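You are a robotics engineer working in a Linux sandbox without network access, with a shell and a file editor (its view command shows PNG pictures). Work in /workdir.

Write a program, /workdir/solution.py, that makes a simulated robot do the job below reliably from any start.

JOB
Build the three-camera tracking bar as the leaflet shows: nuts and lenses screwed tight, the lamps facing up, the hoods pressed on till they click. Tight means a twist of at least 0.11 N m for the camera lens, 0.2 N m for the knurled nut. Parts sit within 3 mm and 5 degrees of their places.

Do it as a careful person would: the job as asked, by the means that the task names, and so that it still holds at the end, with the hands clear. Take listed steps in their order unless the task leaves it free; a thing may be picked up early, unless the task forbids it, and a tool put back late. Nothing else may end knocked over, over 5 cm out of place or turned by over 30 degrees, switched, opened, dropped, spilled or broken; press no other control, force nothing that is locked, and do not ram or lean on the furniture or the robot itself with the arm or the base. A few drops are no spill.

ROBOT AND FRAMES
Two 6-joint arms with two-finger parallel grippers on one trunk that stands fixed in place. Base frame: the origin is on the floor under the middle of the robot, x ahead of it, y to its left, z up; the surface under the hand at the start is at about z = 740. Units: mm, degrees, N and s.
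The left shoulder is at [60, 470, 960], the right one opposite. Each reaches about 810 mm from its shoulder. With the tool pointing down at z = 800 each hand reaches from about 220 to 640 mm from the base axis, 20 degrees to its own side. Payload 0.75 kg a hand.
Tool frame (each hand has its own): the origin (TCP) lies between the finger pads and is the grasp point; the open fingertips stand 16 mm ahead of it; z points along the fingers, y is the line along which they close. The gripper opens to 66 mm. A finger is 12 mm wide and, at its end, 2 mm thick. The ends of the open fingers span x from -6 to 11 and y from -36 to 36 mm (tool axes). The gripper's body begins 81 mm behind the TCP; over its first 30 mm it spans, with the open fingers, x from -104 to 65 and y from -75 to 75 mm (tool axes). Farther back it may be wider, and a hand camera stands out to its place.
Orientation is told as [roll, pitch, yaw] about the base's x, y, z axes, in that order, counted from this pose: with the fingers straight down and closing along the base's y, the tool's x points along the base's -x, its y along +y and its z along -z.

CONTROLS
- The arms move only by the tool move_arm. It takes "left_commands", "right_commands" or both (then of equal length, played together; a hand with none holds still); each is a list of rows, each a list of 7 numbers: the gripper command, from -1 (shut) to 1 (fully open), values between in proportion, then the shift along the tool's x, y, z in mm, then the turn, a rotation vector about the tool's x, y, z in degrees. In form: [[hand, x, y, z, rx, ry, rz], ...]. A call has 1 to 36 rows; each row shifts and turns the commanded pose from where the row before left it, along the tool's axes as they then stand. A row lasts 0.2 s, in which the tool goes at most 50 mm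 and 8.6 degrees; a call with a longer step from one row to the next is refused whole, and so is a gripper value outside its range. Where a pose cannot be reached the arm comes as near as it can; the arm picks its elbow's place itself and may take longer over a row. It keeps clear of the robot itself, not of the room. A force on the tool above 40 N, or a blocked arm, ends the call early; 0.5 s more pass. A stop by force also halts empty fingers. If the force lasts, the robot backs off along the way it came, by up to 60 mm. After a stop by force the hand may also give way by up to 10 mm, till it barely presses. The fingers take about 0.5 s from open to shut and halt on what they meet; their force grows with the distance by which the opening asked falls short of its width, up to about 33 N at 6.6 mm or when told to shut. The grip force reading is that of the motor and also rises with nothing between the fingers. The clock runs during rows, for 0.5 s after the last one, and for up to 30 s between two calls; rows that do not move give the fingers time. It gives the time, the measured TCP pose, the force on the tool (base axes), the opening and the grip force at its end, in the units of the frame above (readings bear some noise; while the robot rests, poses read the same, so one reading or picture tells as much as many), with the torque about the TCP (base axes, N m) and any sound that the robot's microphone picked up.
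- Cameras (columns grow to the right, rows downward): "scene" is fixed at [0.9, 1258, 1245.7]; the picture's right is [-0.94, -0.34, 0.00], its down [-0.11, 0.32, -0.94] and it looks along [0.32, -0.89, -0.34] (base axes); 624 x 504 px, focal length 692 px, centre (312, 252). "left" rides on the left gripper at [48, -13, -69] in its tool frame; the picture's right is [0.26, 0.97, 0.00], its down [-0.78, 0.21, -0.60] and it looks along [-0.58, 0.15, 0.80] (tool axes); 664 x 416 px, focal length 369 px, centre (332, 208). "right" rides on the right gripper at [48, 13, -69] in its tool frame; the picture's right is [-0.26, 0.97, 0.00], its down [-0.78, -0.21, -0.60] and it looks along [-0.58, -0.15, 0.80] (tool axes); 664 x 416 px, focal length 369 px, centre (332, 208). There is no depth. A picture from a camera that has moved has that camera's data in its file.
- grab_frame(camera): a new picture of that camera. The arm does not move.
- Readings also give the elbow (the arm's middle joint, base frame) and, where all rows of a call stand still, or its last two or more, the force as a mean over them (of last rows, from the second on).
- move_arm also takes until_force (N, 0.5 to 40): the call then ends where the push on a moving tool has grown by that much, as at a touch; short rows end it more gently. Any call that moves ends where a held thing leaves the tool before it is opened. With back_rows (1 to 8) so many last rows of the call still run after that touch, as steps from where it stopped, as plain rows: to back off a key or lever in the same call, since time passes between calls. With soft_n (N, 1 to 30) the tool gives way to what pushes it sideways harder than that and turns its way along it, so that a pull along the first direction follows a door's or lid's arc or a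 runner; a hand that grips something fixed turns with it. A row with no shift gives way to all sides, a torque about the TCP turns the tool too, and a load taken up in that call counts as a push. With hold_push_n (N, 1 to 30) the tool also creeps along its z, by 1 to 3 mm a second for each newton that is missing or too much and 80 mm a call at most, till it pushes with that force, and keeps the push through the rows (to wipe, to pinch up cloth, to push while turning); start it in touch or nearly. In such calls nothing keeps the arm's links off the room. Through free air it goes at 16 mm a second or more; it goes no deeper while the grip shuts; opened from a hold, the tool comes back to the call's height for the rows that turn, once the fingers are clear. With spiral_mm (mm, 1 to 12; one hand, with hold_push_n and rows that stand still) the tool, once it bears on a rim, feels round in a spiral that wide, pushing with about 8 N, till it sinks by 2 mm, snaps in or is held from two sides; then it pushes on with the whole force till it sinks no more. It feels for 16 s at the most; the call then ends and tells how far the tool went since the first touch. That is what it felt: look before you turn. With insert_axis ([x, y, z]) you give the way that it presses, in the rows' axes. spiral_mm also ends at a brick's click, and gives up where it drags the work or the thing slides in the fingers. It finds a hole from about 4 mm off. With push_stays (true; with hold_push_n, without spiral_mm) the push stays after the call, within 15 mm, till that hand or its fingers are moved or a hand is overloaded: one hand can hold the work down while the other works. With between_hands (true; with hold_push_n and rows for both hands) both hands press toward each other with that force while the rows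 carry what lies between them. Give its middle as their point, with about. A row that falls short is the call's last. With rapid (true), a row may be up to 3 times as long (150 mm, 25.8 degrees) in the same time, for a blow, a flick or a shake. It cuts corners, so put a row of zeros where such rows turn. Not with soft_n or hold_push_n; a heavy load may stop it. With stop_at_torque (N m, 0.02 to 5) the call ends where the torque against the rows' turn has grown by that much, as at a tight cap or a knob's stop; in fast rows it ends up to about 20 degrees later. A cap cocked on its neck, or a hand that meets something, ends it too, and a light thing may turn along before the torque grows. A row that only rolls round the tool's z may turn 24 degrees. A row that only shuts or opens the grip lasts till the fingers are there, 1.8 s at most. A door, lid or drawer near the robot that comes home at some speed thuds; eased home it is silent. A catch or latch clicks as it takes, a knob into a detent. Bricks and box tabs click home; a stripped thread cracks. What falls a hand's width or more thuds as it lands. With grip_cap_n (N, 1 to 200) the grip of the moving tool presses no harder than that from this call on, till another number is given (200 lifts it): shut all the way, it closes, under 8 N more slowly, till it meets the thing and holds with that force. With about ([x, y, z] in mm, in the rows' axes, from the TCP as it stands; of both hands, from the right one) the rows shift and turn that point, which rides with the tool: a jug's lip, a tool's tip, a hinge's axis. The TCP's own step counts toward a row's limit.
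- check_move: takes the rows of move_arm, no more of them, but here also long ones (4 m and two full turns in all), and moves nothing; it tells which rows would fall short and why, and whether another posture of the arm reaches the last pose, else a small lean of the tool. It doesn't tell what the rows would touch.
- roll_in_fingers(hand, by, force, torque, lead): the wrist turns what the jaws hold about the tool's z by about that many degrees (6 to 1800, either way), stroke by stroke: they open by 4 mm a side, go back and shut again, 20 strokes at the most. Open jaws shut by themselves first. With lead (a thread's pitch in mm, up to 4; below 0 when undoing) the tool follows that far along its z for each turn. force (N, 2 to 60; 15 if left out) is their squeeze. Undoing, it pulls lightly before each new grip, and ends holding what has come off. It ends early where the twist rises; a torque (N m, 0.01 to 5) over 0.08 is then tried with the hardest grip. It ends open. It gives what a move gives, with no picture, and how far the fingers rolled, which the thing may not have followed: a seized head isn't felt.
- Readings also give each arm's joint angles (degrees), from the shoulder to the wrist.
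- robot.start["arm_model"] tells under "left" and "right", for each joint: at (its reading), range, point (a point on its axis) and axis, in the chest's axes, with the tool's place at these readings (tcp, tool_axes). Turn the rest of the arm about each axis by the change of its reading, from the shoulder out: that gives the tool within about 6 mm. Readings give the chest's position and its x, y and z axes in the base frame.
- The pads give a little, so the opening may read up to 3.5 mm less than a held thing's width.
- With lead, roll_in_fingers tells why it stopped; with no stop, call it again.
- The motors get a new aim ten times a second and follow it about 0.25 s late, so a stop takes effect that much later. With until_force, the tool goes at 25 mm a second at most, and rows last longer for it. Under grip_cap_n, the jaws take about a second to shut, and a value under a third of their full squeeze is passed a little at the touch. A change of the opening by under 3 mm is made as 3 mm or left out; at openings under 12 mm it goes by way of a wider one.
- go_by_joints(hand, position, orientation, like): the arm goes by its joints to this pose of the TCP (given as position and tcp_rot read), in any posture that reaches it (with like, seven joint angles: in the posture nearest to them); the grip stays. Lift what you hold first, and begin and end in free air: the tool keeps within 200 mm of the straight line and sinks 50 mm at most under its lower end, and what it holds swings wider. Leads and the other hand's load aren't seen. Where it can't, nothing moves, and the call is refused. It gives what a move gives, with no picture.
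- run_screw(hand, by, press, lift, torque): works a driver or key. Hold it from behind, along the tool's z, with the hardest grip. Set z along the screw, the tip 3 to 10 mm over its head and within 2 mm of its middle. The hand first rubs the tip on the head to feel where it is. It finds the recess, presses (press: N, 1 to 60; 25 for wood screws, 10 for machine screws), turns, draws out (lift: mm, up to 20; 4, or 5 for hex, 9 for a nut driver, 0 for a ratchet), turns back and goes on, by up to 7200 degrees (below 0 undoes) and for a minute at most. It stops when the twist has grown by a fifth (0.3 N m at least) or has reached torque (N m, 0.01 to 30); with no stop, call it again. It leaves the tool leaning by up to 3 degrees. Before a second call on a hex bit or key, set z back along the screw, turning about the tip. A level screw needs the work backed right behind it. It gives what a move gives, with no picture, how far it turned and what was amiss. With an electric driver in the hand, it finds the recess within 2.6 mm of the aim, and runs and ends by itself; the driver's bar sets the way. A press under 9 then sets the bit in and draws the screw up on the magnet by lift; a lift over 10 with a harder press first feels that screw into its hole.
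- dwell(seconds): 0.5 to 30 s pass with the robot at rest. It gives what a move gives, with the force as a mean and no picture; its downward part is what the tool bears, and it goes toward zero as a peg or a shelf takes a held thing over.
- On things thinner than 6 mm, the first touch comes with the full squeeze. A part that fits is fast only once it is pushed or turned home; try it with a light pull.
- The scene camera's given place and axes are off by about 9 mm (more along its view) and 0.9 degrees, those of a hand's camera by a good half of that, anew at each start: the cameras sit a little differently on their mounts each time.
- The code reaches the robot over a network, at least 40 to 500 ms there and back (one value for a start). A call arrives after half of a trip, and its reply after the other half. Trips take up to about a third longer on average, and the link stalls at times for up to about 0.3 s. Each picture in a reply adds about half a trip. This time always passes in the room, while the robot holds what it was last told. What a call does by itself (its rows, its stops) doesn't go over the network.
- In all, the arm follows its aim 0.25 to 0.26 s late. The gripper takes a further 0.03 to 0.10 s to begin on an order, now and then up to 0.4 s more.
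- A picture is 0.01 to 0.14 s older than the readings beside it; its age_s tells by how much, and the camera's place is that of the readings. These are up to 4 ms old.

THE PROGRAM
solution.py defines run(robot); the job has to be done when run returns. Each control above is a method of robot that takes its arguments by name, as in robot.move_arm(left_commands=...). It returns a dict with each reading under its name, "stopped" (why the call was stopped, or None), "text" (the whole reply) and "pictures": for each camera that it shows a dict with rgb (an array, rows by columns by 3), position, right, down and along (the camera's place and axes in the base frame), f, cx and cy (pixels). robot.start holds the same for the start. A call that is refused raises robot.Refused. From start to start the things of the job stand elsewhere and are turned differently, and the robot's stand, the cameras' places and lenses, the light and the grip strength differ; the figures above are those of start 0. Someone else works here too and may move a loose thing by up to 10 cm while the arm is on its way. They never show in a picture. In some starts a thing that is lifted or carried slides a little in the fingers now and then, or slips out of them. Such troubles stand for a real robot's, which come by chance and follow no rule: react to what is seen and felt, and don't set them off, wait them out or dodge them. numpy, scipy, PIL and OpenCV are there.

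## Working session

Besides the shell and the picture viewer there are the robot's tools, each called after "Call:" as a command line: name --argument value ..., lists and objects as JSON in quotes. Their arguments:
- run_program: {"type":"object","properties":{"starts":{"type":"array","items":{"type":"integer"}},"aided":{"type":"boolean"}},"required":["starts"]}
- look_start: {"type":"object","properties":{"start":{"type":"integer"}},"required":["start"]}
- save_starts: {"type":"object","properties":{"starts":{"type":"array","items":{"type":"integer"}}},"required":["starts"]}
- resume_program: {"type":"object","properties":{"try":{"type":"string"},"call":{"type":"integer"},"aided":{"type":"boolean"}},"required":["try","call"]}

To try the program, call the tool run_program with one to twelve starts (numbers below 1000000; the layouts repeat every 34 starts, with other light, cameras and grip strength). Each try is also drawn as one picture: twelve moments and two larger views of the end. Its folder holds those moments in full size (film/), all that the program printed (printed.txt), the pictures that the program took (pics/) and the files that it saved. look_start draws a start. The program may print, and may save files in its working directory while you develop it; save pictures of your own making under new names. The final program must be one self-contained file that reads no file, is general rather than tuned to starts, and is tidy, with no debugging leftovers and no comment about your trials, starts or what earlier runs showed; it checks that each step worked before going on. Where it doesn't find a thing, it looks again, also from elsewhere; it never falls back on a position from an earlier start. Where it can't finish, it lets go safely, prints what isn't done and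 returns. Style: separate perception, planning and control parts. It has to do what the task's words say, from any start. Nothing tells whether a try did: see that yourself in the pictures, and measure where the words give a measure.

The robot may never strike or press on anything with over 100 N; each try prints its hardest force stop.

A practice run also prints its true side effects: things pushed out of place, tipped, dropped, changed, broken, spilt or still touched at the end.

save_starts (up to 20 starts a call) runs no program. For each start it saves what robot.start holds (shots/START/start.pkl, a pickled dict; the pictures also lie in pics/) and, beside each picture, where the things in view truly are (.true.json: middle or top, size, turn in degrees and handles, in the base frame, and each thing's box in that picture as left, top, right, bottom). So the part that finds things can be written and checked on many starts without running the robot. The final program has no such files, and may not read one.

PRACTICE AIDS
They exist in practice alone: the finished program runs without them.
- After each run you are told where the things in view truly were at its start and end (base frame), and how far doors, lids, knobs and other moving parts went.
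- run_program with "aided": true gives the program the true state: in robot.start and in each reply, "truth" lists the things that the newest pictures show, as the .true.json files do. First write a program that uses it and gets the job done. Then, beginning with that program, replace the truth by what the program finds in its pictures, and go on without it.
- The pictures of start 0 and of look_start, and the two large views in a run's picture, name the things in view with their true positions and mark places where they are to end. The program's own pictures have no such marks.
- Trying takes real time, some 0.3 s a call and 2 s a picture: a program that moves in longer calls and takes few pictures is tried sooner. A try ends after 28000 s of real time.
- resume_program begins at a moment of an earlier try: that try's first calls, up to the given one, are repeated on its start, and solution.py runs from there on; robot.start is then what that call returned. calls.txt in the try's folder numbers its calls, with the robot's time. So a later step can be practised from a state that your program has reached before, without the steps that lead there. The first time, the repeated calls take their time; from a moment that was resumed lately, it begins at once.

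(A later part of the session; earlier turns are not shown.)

```bash
cd /workdir && cat src/head.txt src/f_world.py src/j_job.py
```

```text
"""Builds the three-camera tracking bar.

Perception fits edge models of the parts to the hand cameras' pictures and keeps a model of the table.
Planning chooses grasps, places and routes in that model. Control moves the soft arms, corrects them by
sight, and checks each step. The job looks at the model anew before every move, so a part that was moved,
or has slipped, is found again and dealt with like any other.
"""
import copy
import itertools

import cv2
import numpy as np
from scipy import ndimage, optimize
from scipy.spatial.transform import Rotation
from e_finding import *
import copy
# ======================================================================================
# Perception: what is where on the table
# ======================================================================================


class Thing:
    """A part, or the bar as built so far, where it was last seen; fresh if in the newest picture."""

    def __init__(self, kind, pose, seen_from=np.inf):
        self.kind, self.shape, self.pose, self.seen_from = kind, kind.shape, pose, seen_from
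        self.original, self.fresh = self, True

    @property
    def middle(self):
        return carry(self.pose, self.kind.height / 2 * Z)

    @property
    def footprint(self):
        """The point under its middle at the height of the chassis's floor, as a list of points."""
        return np.r_[self.middle[:2], TABLE + 8][None]

    @property
    def tilt(self):
        return angle_between(self.pose[:3, 2], Z)

    @property
    def lying(self):
        return 45 < self.tilt < 135

    @property
    def radius(self):
        """Of the patch of table that it covers."""
        return np.hypot(self.kind.width, self.kind.height if self.lying else self.kind.width * (self.kind.period > 0)) / 2

    @property
    def fall(self):
        """The turn that would lay it flat on the side that is nearest to facing down."""
        down = -self.pose[2, :3]
        side = (1, 1, 0) if self.lying and not self.kind.period else np.abs(down) == np.abs(down).max()
        return turn_between(self.pose[:3, :3] @ (down * side), -Z)

    @property
    def askew(self):
        """Whether it is propped up, not flat on a side."""
        return angle_between(self.fall[:, 2], Z) > 9

    @property
    def upright(self):
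        return self.tilt < 45 and not self.askew

    def levelled(self):
        """Its pose, turned about its middle to rest flat, unless it is askew."""
        if self.askew:
            return self.pose
        return frame(self.fall @ self.pose[:3, :3], self.middle) @ shift(z=-self.kind.height / 2)

    def settled(self):
        """The pose that it falls into when it is let go on the table."""
        return self.kind.resting(self.middle, self.fall @ self.pose[:3, :3])

    def distance(self, points):
        return self.shape.distance(carry(inverse(self.pose), points))

    def at(self, pose):
        """The same thing, imagined at another pose."""
        twin = copy.copy(self)
        twin.pose = pose
        return twin


class World:
    """The bar, the loose parts and how well each bit of the table has been searched."""

    CELLS = np.array([(x, y, TABLE + 15) for x in range(260, 780, 20) for y in range(-620, 621, 20)])

    def __init__(self):
        self.bar = Thing(CHASSIS, None)
        self.bar.shape = chassis_shape()
        self.parts, self.fitted, self.open_slots = [], [], []
        self.unsearched = np.ones(len(self.CELLS))
        self.nearest_x = np.inf
        self.disturbed = set()       # the kinds of which a part has been lost, and may rest in any way

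    @property
    def has_bar(self):
        return self.bar.pose is not None

    @property
    def things(self):
        return [self.bar] * self.has_bar + self.parts

    @property
    def strays(self):
        """The loose parts that are on the bar."""
        return [part for part in self.parts if self.bar.distance(part.footprint) < 0.1]

    def loose(self, kind):
        return [part for part in self.parts if part.kind is kind]

    def fitted_count(self, kind):
        return sum(slot.kind is kind for slot in self.fitted)

    def missing(self):
        """The kinds of which not all parts are accounted for."""
        kinds = [kind for kind in (COVER, *SMALL_KINDS) if len(self.loose(kind)) + self.fitted_count(kind) < kind.count]
        return kinds if self.has_bar else [CHASSIS] + kinds

    def fit(self, part, slot):
        """The part now belongs to the bar."""
        self.parts.remove(part)
        self.open_slots.remove(slot)
        self.fitted.append(slot)
        self.bar.shape.include(part.shape, np.array([slot.x, 0, slot.seat]))

    def lose(self, thing):
        """The thing is not where it was; it is likeliest to be found near there."""
        self.unsearched = np.maximum(self.unsearched, 0.05 + 3 * np.exp(
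            -(np.linalg.norm(self.CELLS[:, :2] - thing.middle[:2], axis=1) / 130) ** 2))
        if thing is self.bar:
            thing.pose = None
        else:
            self.parts.remove(thing.original)
            self.disturbed.add(thing.kind)

    def place(self, thing, pose, held=None):
        """Notes a thing's new pose. What rests on the bar goes along with it, and a round part keeps its spin."""
        if not thing.kind.period:
            pose = frame(turn_between(thing.pose[:3, 2], pose[:3, 2]) @ thing.pose[:3, :3], pose[:3, 3])
        for part in self.strays if thing is self.bar else ():
            if part is not held:
                part.pose = pose @ inverse(thing.pose) @ part.pose
        thing.pose = pose

    def in_front(self, picture, thing):
        """The shapes and poses of the things that may hide this one."""
        line = np.linspace(thing.middle, picture.pose[:3, 3], 20)
        return [(other.shape, other.pose) for other in self.things
                if other is not thing and (thing.kind.long or other.distance(line).min() < 40)]

    def notice(self, picture, held=None):
        """Takes in a picture: checks the things that it should show, and looks for others."""
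        wanted = picture.free.copy()
        for thing in self.things:
            if thing is held or self.confirm(picture, thing, held):
                wanted &= ~outline(picture, thing.shape, thing.pose, 4)
        hiders = [(thing.shape, thing.pose) for thing in self.things]
        if not self.has_bar:
            colour, height = (slate, 35) if self.fitted_count(COVER) else (red, 12)
            fit = find_long(picture, self.bar.shape, colour, height, wanted, hiders)
            if fit:
                self.bar.pose, self.bar.seen_from, self.bar.fresh = fit.pose, fit.distance, True
                wanted &= ~outline(picture, self.bar.shape, fit.pose, 4)
        for kind in (COVER, *SMALL_KINDS):
            if self.fitted_count(kind) == kind.count:
                continue
            hiders = [(thing.shape, thing.pose) for thing in self.things if thing.kind.long or thing is held]
            if kind is COVER:
                fits = [kind in self.disturbed and find_fallen_cover(picture, wanted, hiders)
                        or find_long(picture, kind.shape, slate, 22, wanted, hiders)]
            else:
                fits = find_small(picture, kind, wanted, hiders)
            for fit in filter(None, fits):
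                self.add(Thing(kind, fit.pose, fit.distance), held)
                wanted &= ~outline(picture, kind.shape, fit.pose, 4)
        self.search_slots(picture)
        for kind in SMALL_KINDS:
            if kind in self.disturbed and kind in self.missing() and self.has_bar:
                self.search_widely(picture, kind, wanted, held)
        self.unsearched[self.in_view(picture, picture.pose)] *= 0.2

    def add(self, new, held):
        for old in list(self.parts):
            overlap = np.linalg.norm(old.middle - new.middle) < (old.kind.width + new.kind.width) / 2.5
            if old is not held and (overlap or old.kind is new.kind is COVER):
                self.parts.remove(old)
        self.parts.append(new)
        self.nearest_x = min(self.nearest_x, new.middle[0])

    def search_slots(self, picture):
        """Looks for missing parts in the slots that are being filled."""
        for slot in self.open_slots if self.has_bar else ():
            for height in {slot.landing, slot.seat}:
                part = Thing(slot.kind, slot.pose(self.bar, height))
                if slot.kind in self.missing() and not any(slot.holds(self.bar, other) for other in self.parts):
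                    fit = self.measure(picture, part)
                    if (fit and fit.support > 0.8 and self.colour_share(picture, part.at(fit.pose)) > 0.25
                            and (slot.kind is not COVER or fit.lengthwise > HOLES_SEEN)):
                        self.add(Thing(slot.kind, fit.pose, fit.distance), None)

    def search_widely(self, picture, kind, wanted, held):
        """Looks for a lost part that has tumbled, or has come to rest on the bar."""
        bar, hiders = self.bar, [(thing.shape, thing.pose) for thing in self.things]
        mask = kind.colour(picture) & picture.free & ~(slate(picture) & (kind is LENS))
        for part in self.parts + [Thing(slot.kind, slot.pose(bar, slot.seat)) for slot in self.fitted]:
            if part.kind.colour is kind.colour:
                mask &= ~outline(picture, part.shape, part.pose, 3)
        mask, found = grown(~grown(~mask, 2), 2), []
        for floor in TABLE + np.array([0, 46, 64] if self.fitted_count(COVER) else [0, 15, 32]):
            for pixel, place, patch in patches(picture, kind, mask, floor):
                if floor == TABLE or bar.distance(place[None]) < kind.width:
                    found += [fit for fit in tumbled_fits(picture, kind, pixel, floor, hiders)
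                              if fit.support > 0.8 and fit.share > 0.5 and self.could_be(Thing(kind, fit.pose))
                              and stands_out(picture, kind, fit, patch, wanted)]
        if found:
            fit = max(found, key=lambda fit: merit(picture, kind, fit))
            self.add(Thing(kind, fit.pose, fit.distance), held)

    def could_be(self, part):
        """Whether a part could rest at its pose: on the table or on a long thing, and not inside that."""
        points, height = carry(part.pose, part.shape.points), part.shape.lowest(part.pose) - TABLE
        depth = max((thing.shape.depth(carry(inverse(thing.pose), points)).max()
                     for thing in self.things if thing.kind.long), default=-np.inf)
        return height > -7 and depth < 5 and (height < 7 or depth > -7)

    def measure(self, picture, thing):
        """The best fit of a thing near where it is thought to be, or None if that isn't in view."""
        kind, guess, hiders, back = thing.kind, thing.levelled(), self.in_front(picture, thing), inverse(picture.pose)
        edges = Edges(picture, thing.shape, back @ guess, [(shape, back @ pose) for shape, pose in hiders])
        distance = thing.distance(picture.pose[None, :3, 3])
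        if (len(edges.points) < 25 if kind.long else edges.share < 0.45) or distance > 480:
            return None
        if thing is self.bar:
            guess[2, 3] = TABLE
        guesses = [(guess, 0), (guess, 12)]
        if kind.long:
            guesses += [(guess @ shift(x=x), 0) for x in (-5, 5)]
        if distance < CLOSE and kind is not HOOD and (180 in kind.tilts or kind in self.disturbed):
            guesses += [(kind.flipped(guess), slide) for slide in (0, 12)]

        def likelihood(fit):
            twin = thing.at(fit.pose)
            return (merit(picture, kind, fit) * (1 - 0.006 * np.linalg.norm(twin.middle - thing.middle))
                    * (0.96 if angle_between(fit.pose[:3, 2], guess[:3, 2]) > 20 else 1) * (0.95 if twin.askew else 1))

        tilt = 6 if thing.askew else 4 if kind is RING and guess[2, 3] > TABLE + 30 else 0.4
        fits = [sight(picture, thing.shape, guess, spread((4, 4, 2), (tilt, tilt, 1.5 if kind.long else 6)),
                      slide=slide, hidden_by=hiders) for guess, slide in guesses]
        if kind in self.disturbed - {COVER} and distance < CLOSE and 0.4 < max(fit.support for fit in fits) < 0.8:
            others = tumbled_fits(picture, kind, picture.pixels_of(thing.middle), thing.shape.lowest(guess), hiders)
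            fits += [fit for fit in others if fit.support > 0.85 and self.could_be(thing.at(fit.pose))]
        best = max(fit.support for fit in fits)
        return max((fit for fit in fits if fit.support > best - 0.16), key=likelihood)

    def colour_share(self, picture, thing):
        """How much of the thing's place in the picture has its colour; all of it, if too little is in view."""
        pixels = outline(picture, thing.shape, thing.pose) & picture.free
        for other in self.things:
            if other is not thing.original and other.distance(np.linspace(thing.middle + 20 * Z, picture.pose[:3, 3], 20)).min() < 10:
                pixels &= ~outline(picture, other.shape, other.pose, 3)
        return thing.kind.colour(picture)[pixels].mean() if pixels.sum() > 100 else 1.0

    def confirm(self, picture, thing, held=None):
        """Measures a thing anew if it is in view. False if the picture doesn't bear its pose out."""
        fit, thing.fresh = self.measure(picture, thing), False
        if fit is None:
            return True
        slid = thing.kind is COVER and sum(fit.ends) < 0.25 * len(fit.ends) - 4
        if fit.support > GOOD_SUPPORT and not slid:
            if fit.distance < max(250, thing.seen_from):
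                self.place(thing, fit.pose, held)
                thing.seen_from, thing.fresh = fit.distance, True
            return True
        if thing.kind.long:
            gone = slid or fit.support < 0.45 and fit.count > 100 and COVER not in self.missing()
        else:
            gone = self.colour_share(picture, thing) < 0.12 or not self.could_be(thing)
        if gone:
            self.lose(thing)
        return False

    def in_view(self, picture, camera):
        """Which cells a picture like this one shows well, taken with the camera at that pose."""
        seen = carry(inverse(camera), self.CELLS)
        distance, pixels = np.linalg.norm(seen, axis=1), picture.pixels(seen).clip(-99, 9999)
        shown = (distance < 470) & (camera[2, 3] - TABLE > 0.55 * distance)
        for step in ((20, 0), (-20, 0), (0, 20), (0, -20)):
            shown &= picture.usable(pixels + step)
        return shown
from i_skills import *
# ======================================================================================
# The job
# ======================================================================================

PATIENCE = 30            # views without finding anything new
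MOVES_PER_SLOT = 24


class Stuck(Exception):
    """The job can't be finished."""


class Job:
    def __init__(self, robot):
        self.rig, self.world = Rig(robot), World()
        self.planner = Planner(self.world, self.rig.arms)
        self.skills = Skills(self.rig, self.world, self.planner)
        self.steps, self.views_left, self.surveys_left = leaflet(), PATIENCE, 2

    def calibrate(self):
        """Learns each arm's errors from its finger tips and from unlike views of the chassis."""
        calibrations, kept = [arm.calibration for arm in self.rig.arms], []
        middle, place = None, 0
        for arm in self.rig.arms:
            calibration = arm.calibration
            for number in range(15):
                if number >= 5 and len(calibration.sightings) >= 4:
                    break
                guess = np.array([490, (0, 180, -180)[number % 3], TABLE + 10])
                tool = self.planner.calibration_view(arm, guess if middle is None else middle,
                                                     number % 5 if calibration.sightings else 4 * (number % 2))
                if tool is None:
                    continue
                self.skills.travel(arm, tool)
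                picture = arm.look()
                if len(calibration.finger_fits) < 3:
                    calibration.finger_fits += filter(None, [find_fingers(picture, calibration.given_mount, arm.opening)])
                    calibrate([calibration])
                    picture.free = ~picture.placed(arm.pose @ calibration.mount).covered(finger_hulls(arm.pose, arm.opening), 5)
                fit = find_chassis(picture)
                if fit and fit.count > 250:
                    seen = (picture.pose @ fit.pose)[:3, 3] + 10 * Z
                    place += bool(calibration.sightings and np.linalg.norm(seen - middle) > 30)
                    calibration.sightings.append((arm.joints, fit, place))
                    calibrate([calibration])
                    middle = (arm.pose @ calibration.mount @ fit.pose)[:3, 3] + 10 * Z
                kept.append((calibration, arm.joints, picture))
            if not (calibration.sightings and calibration.finger_fits):
                raise Stuck(f"the {arm.side} camera finds no chassis")
            self.planner.list_views(arm, picture)
        calibrate(calibrations)
        for calibration, joints, picture in kept:
            self.world.notice(picture.placed(calibration.tool(joints) @ calibration.mount))

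    def build(self):
        for slots in self.steps:
            self.world.open_slots, moves = [slot for slot in slots if slot not in self.world.fitted], 0
            while self.world.open_slots:
                try:
                    moves += self.advance(self.world.open_slots)
                except Setback as setback:
                    moves += 1
                    print(f"Trying anew: {setback}.")
                    self.recover()
                if moves > MOVES_PER_SLOT * (len(slots) + 1):
                    raise Stuck("too many tries")

    def recover(self):
        for arm in self.rig.arms:
            try:
                self.skills.recover(arm)
            except Setback as setback:
                print(f"While getting the {arm.side} hand clear: {setback}.")

    def advance(self, slots):
        """Does the next thing that the state of the table calls for. Returns the number of moves made."""
        world, planner, skills, kind = self.world, self.planner, self.skills, slots[0].kind
        bar, holder = world.bar, skills.holder
        placed = [(part, slot) for slot in slots for part in world.loose(kind)
                  if world.has_bar and slot.holds(bar, part) and not slot.perches(bar, part)]
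        if holder and world.has_bar:
            skills.put_down(holder, planner.stowing(skills.grasp, holder.held))
        elif placed and not placed[0][1].grip:
            self.record(*placed[0])
        elif placed and planner.bar_goal() is None:
            skills.fasten(*placed[0])
            self.record(*placed[0])
        elif world.missing() and self.views_left:
            self.search()
            return 0
        elif not (world.has_bar and world.loose(kind)):
            raise Stuck(f"no {kind.name if world.has_bar else 'chassis'} is found")
        elif (goal := planner.bar_goal()) is not None:
            self.make(planner.dragging(bar, goal))
        else:
            self.make(planner.fetching(slots))
        self.views_left = PATIENCE
        return 1

    def search(self):
        known = len(self.world.things)
        self.views_left -= 1
        self.skills.view(*self.planner.best_view(self.world.unsearched))
        if len(self.world.things) > known:
            self.views_left = max(self.views_left, PATIENCE // 2)

    def record(self, part, slot):
        self.world.fit(part, slot)
        self.rig.clicked, self.planner.failed, self.planner.used_spots = False, [], []

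    def make(self, move):
        if move is None:
            return self.survey_anew()
        self.planner.failed.append(move.grasp)
        self.skills.make(move)
        self.planner.failed.pop()
        self.planner.used_spots.append(move.grasp.thing.middle)

    def survey_anew(self):
        """No move seems possible, which may be a mistake of sight: forgets where the loose parts are."""
        if not self.surveys_left:
            raise Stuck("no part can be taken as the things lie")
        self.surveys_left -= 1
        for part in list(self.world.parts):
            self.world.lose(part)

    def finish(self):
        """Leaves nothing in the hands, takes them away, and tells what isn't done."""
        for arm in self.rig.arms:
            try:
                if arm.load:
                    self.skills.put_down(arm, self.planner.stowing(self.skills.grasp, arm.held))
                self.skills.park(arm)
            except Setback as setback:
                print(f"While taking the {arm.side} hand away: {setback}.")
        left = [slot.kind.name for slots in self.steps for slot in slots if slot not in self.world.fitted]
        print("Not fitted: " + ", ".join(left) + "." if left else "The tracking bar is built.")


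def run(robot):
    job = Job(robot)
    try:
        job.calibrate()
        job.build()
    except (Stuck, Setback) as reason:
        print(f"Giving up: {reason}.")
        job.recover()
    job.finish()
```

```bash
cd /workdir && cat src/i_skills.py
```

```text
from h_arm import *
# ======================================================================================
# Control: handling the parts, checked by sight and touch
# ======================================================================================

STROKE = 160.0           # of the wrist, either way, when screwing
CARRYING_SHIFT = 24.0    # in one row


class Skills:
    def __init__(self, rig, world, planner):
        self.rig, self.world, self.planner = rig, world, planner
        self.grasp = None            # of the part that is carried

    # Seeing

    @property
    def holder(self):
        return next((arm for arm in self.rig.arms if arm.load), None)

    def look(self, arm, *needed):
        """Brings the world up to date from a picture, which has to show the needed things."""
        self.check_load()
        picture, holder = arm.look(), self.holder
        load = holder and holder.load
        if load:
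            load.pose = holder.pose @ holder.held
            if holder is arm or load in needed:
                self.measure_load(holder, picture, 0.6 if holder is arm else 3)
        had_bar = self.world.has_bar
        self.world.notice(picture, load)
        if had_bar and not self.world.has_bar:
            raise Setback("the chassis is not where it was")
        for thing in needed:
            if not (thing.fresh and thing in self.world.things):
                if thing in self.world.things and thing is not load:
                    self.world.lose(thing)
                raise Setback(f"the {thing.kind.name} is not seen where it should be")

    def measure_load(self, arm, picture, play):
        """Finds how the part sits in the fingers, in which it may have slid or swung; play is the doubt across them."""
        part, tool, fits = arm.load, arm.pose, []
        hiders = self.world.in_front(picture, part)
        for mm, degrees, slide in ((2.5, 5, 0), (6, 15, 10)):
            fits.append(sight(picture, part.shape, part.pose, spread((mm, play, mm), (1, degrees, 1)),
                              tool[:3, :3], slide, hiders))
            if fits[-1].support > 0.85:
                break
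        fit = max(fits, key=lambda fit: fit.support)
        part.fresh = fit.support > GOOD_SUPPORT
        if part.fresh:
            part.pose, arm.held = fit.pose, inverse(tool) @ fit.pose

    def check_load(self):
        arm = self.holder
        if arm and arm.opening < self.grasp.width - 8:
            part, arm.load = arm.load, None
            self.world.lose(part.at(arm.pose @ arm.held))
            raise Setback(f"the {part.kind.name} has slipped out of the fingers")

    # Getting about

    def travel(self, arm, goal):
        self.park(arm.other)
        self.go(arm, goal)

    def park(self, arm):
        if np.linalg.norm(arm.pose[:3, 3] - rest_pose(arm)[:3, 3]) > 40:
            self.go(arm, rest_pose(arm))

    def go(self, arm, goal):
        joints = arm.posture(goal)
        if joints is None:
            raise Setback("a pose is out of reach")
        spheres = hand_spheres(arm, arm.opening if arm.load else max(arm.grip, arm.opening))
        if arm.load:
            spheres = np.vstack([spheres, part_spheres(arm.load, arm.held)])
        postures = self.planner.route(arm, goal, joints, spheres, arm.load)
        path = arm.line(arm.joints, arm.calibration.tool(postures[0])) if (postures[0] != arm.joints).any() else []
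        for start, end in zip(postures, postures[1:]):
            path += arm.arc(start, end, CARRYING_SHIFT if arm.load else ROW_SHIFT)
        if rows_between(arm.calibration.tool(path[-1]), goal) > 0.02:
            path += arm.line(path[-1], goal, speed=25)
        arm.follow(path)
        self.check_load()

    def view(self, arm, tool):
        arm.grip = FULL_OPENING
        self.travel(arm, tool)
        self.look(arm)

    # Taking and leaving

    def take(self, grasp):
        """Closes the fingers on a thing, and returns its pose in the tool frame."""
        arm, planned, name = grasp.arm, grasp.planned, grasp.thing.kind.name
        arm.grip = min(FULL_OPENING, grasp.opening + 10)
        self.travel(arm, planned @ shift(z=-STAND_OFF))
        self.look(arm, grasp.thing)
        tool = grasp.tool()
        if (rows_between(planned, tool, 20, 15) > 1 or arm.chain.stretch(tool) > MAX_STRETCH + 10
                or self.planner.room(tool, hand_spheres(arm, grasp.opening), grasp.thing) < 0.5):
            raise Setback(f"the {name} lies otherwise than planned for")
        arm.grip = grasp.opening
        over = moved(tool, max(0.0, 6.5 - grasp.tip) * Z)
        path = arm.line(arm.joints, tool @ shift(z=8 - STAND_OFF), speed=10)
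        arm.follow(path + arm.line(path[-1], over, speed=10))
        arm.settle(over, 1.2, 4)
        arm.sink(tool, 3, 2)
        held = grasp.held_from(arm.pose)
        arm.close()
        if not -5 < arm.opening - grasp.width < 1.2 + abs(grasp.twist) / 2:
            self.let_go(arm)
            raise Setback(f"the fingers did not close on the {name} as they should")
        return held

    def make(self, move):
        grasp, arm = move.grasp, move.grasp.arm
        held = self.take(grasp)
        if move.drags:
            return self.drag(arm, grasp.thing, held, move.tool @ grasp.held)
        arm.load, arm.held, arm.jams, self.grasp = grasp.thing, held, 0, grasp
        arm.glide(moved(arm.pose, 30 * Z), speed=15)
        if move.slot:
            return self.insert(arm, move.slot, move.tool[:3, :3])
        return self.put_down(arm, move.tool)

    def let_go(self, arm):
        arm.relax()
        arm.open_to(max(arm.opening + 16, 46))
        if arm.load:
            arm.load.pose, arm.load = arm.pose @ arm.held, None
        arm.glide(arm.pose @ shift(z=-STAND_OFF), speed=20)

    def put_down(self, arm, tool):
        """Sets the part on the table under this pose, where a light push also lays it flat."""
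        part = arm.load
        spot = part.at(tool @ arm.held).middle
        self.travel(arm, moved(tool, 25 * Z))
        self.look(arm)
        tool = resting_tool(part, arm.held, tool[:3, :3], spot)
        if not self.planner.is_free(part.at(tool @ arm.held), 3):
            raise Setback(f"the place for the {part.kind.name} is not free")
        arm.glide(tool, speed=5, free=False)
        arm.press(3)
        self.let_go(arm)
        part.pose = part.settled()
        self.look(arm)

    def drag(self, arm, thing, held, goal):
        arm.haul(goal @ inverse(held))
        self.world.place(thing, arm.pose @ held)
        self.let_go(arm)
        self.look(arm)

    # Fitting

    def insert(self, arm, slot, rotation):
        """Brings the part over its slot by sight, lowers it in, and lets go once it is seen to be in.

        The cover hides the chassis from the hand that holds it, so the other hand watches.
        """
        part, bar, watcher = arm.load, self.world.bar, arm

        def tool(height):
            return slot.tool(bar, arm.held, rotation, height)

        if part.kind.long:
            watcher = arm.other
            self.go(watcher, self.planner.watching_view(watcher))
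            self.look(watcher, bar)
        self.go(arm, tool(slot.approach))
        for _ in range(4):
            self.align(arm, watcher, slot, tool)
            self.lower(arm, slot, tool)
            self.look(watcher, bar, part)
            if slot.holds(bar, part):
                slot.filled += 1
                self.let_go(arm)
                return self.look(watcher, bar, part)
            arm.relax()
            arm.glide(moved(arm.pose, max(8, slot.entry + 14 - slot.height_of(bar, part)) * Z), speed=6)
        raise Setback(f"the {part.kind.name} does not go in")

    def align(self, arm, watcher, slot, tool):
        """Brings the part to a little over its entry, till a picture shows it there."""
        part, bar = arm.load, self.world.bar
        spheres = hand_spheres(arm, self.grasp.opening)
        for attempt in range(4):
            self.look(watcher, bar, part)
            goal = tool(slot.entry + 7)
            if arm.posture(goal) is None or self.planner.room(tool(slot.landing), spheres[spheres[:, 2] < 8], part) < 0:
                raise Setback(f"the {part.kind.name} sits too askew in the fingers")
            gap = np.abs(carry(goal @ arm.held, part.shape.points) - carry(part.pose, part.shape.points)).max(0)
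            if attempt and gap[:2].max() < 1.5 and gap[2] < 5:
                return
            arm.settle(goal, 0.8)

    def lower(self, arm, slot, tool):
        """Lowers the part, in short strides past its entry and then to its landing, and wiggles it if it is held up."""
        force, lever = (8, 200) if arm.load.kind.long else (4, 40)
        for height, stride in ((max(slot.entry - 4, slot.landing), 3), (slot.landing, 10)):
            radii = [1.5, 2.5]
            while not arm.sink(tool(height), stride, force):
                if not radii:
                    return
                arm.wiggle(tool(height), 3, radii.pop(0), lever)
        arm.press(4)

    def fasten(self, part, slot):
        """Screws or presses home a part that rests in its slot, with the hand upright over it."""
        arm, bar = self.planner.server(slot), self.world.bar
        over = slot.pose(bar, slot.grip + 42)[:3, 3]
        arm.grip = min(FULL_OPENING, part.kind.width + 20)
        self.travel(arm, frame(hand_axes(bearing(arm, over)), over))
        self.look(arm, bar, part)
        if np.linalg.norm(part.middle[:2] - slot.pose(bar)[:2, 3]) > 8:
            slot.turned = 0.0
        if not slot.holds(bar, part):
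            raise Setback(f"the {part.kind.name} does not rest in its place")
        self.descend(arm, self.upright_over(arm, part, slot, 0 if slot.turns else PAD_MIDDLE), 30 if part.kind is HOOD else 24)
        if slot.turns:
            self.screw(arm, part, slot)
        else:
            self.click(arm, part, slot)
        self.let_go(arm)
        part.pose = moved(part.pose, (slot.seat - slot.height_of(bar, part)) * Z)
        self.look(arm, bar, part)
        if slot.height_of(bar, part) > slot.seat + 3:
            raise Setback(f"the {part.kind.name} is not home")

    def descend(self, arm, tool, height):
        """Takes the open fingers down round a part, once they are well centred at that height over it."""
        arm.settle(moved(tool, height * Z), 1.5, 4)
        if np.linalg.norm(arm.gap(tool)[:2]) < 3.5:
            arm.glide(tool, speed=6)
        if np.linalg.norm(arm.gap(tool)[:3]) > 7:
            arm.glide(moved(arm.pose, 30 * Z), speed=10)
            raise Setback("the open fingers did not get down round the part")

    def upright_over(self, arm, part, slot, pad):
        """The tool's pose, upright and rolled as it is now, with the part's axis at that x between the pads."""
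        rotation = turn_between(arm.pose[:3, 2], -Z) @ arm.pose[:3, :3]
        return frame(rotation, (*part.middle[:2], TABLE + slot.grip)) @ shift(x=-pad)

    def grip_upright(self, arm, part, slot, pad, force):
        """Closes the fingers on a part in its slot."""
        arm.settle(self.upright_over(arm, part, slot, pad), 0.8, 3)
        arm.close(force)
        if abs(arm.opening - part.kind.width + 1) > 3:
            raise Setback(f"the fingers did not close on the {part.kind.name} as they should")

    def click(self, arm, part, slot):
        self.grip_upright(arm, part, slot, PAD_MIDDLE, FULL_GRIP)
        for force in (8, 15, 21, 27, 32):
            if not self.rig.clicked:
                arm.press(force)
        if not self.rig.clicked:
            raise Setback(f"the {part.kind.name} did not click")

    def screw(self, arm, part, slot):
        """Runs the part down in light strokes, feels on for where it binds, and tightens it.

        The wrist's own friction changes with its angle, so the tightening is first gone through with the hand open.
        """
        opening, friction, bound = arm.grip, None, slot.turned > 0
        for stroke in range(int(2 * slot.turns) + 12):
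            free = 360 * (slot.turns - slot.turned)
            light = free > 20 and not bound
            arm.roll_to(-STROKE)
            if bound and friction is None:
                friction = np.array(list(self.twists(arm)))
                arm.roll_to(-STROKE)
            if (bound or stroke % 3 == 0) and not (self.world.confirm(arm.look(), part) and part.fresh):
                raise Setback(f"the {part.kind.name} is not seen on the bar")
            self.grip_upright(arm, part, slot, *((1.5, 20) if light else (PAD_MIDDLE, FULL_GRIP)))
            arm.press(3)
            twist = 0.0
            if bound:
                twist = self.tighten(arm, slot, friction)
                bound = twist > 0.5 * slot.twist + 0.03
            elif light:
                bound = arm.roll_to(min(STROKE, free - STROKE), 16, stop_at_torque=0.12)
            else:
                self.feel_on(arm)
                bound = True
            slot.turned += (arm.roll + STROKE) / 360
            if twist > 1.2 * slot.twist:
                if slot.turned > 0.8 * slot.turns:
                    return
                self.undo(arm, part, slot, opening)
                raise Setback(f"the {part.kind.name} got tight too soon")
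            arm.relax()
            arm.open_to(opening)
        slot.turned = 0.0
        raise Setback(f"the {part.kind.name} does not get tight")

    def feel_on(self, arm):
        """Rolls on in steps till the twist rises or the fingers begin to slide off."""
        width, place = arm.opening, arm.pose[:3, 3]
        for angle in range(12, 170, 12):
            if (arm.roll_to(angle - STROKE) or arm.twist > 0.27 or arm.opening < width - 2
                    or np.linalg.norm(arm.pose[:2, 3] - place[:2]) > 4):
                return

    def undo(self, arm, part, slot, opening):
        """Backs a part off its thread again."""
        for _ in range(int(slot.turned * 180 / STROKE + 1.2)):
            arm.relax()
            arm.open_to(opening)
            arm.roll_to(STROKE)
            self.grip_upright(arm, part, slot, PAD_MIDDLE, FULL_GRIP)
            arm.roll_to(-STROKE, 16)
        slot.turned = 0.0

    def twists(self, arm):
        """Rolls on from the start of a stroke in small steps, and gives the twist after each."""
        for angle in range(4, 37, 4):
            if arm.roll_to(angle - STROKE):
                return
            yield arm.twist

    def tighten(self, arm, slot, friction):
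        """Turns on till the twist is well over what is asked or the grip gives. Returns the twist reached."""
        width, twists = arm.opening, [0.0, 0.0, 0.0]
        for twist, idle in zip(self.twists(arm), friction):
            twists.append(twist - idle)
            if np.mean(twists[-3:]) > 1.4 * slot.twist + 0.04 or arm.opening < width - 2:
                break
        return np.convolve(twists, np.ones(3) / 3, "valid").max()

    def recover(self, arm):
        """Gets a hand clear after a setback. A part that it carries stays in it, unless that is stuck fast."""
        if arm.load and arm.jams < 2:
            self.check_load()
            arm.relax()
        elif arm.grip == 0:
            self.let_go(arm)
```

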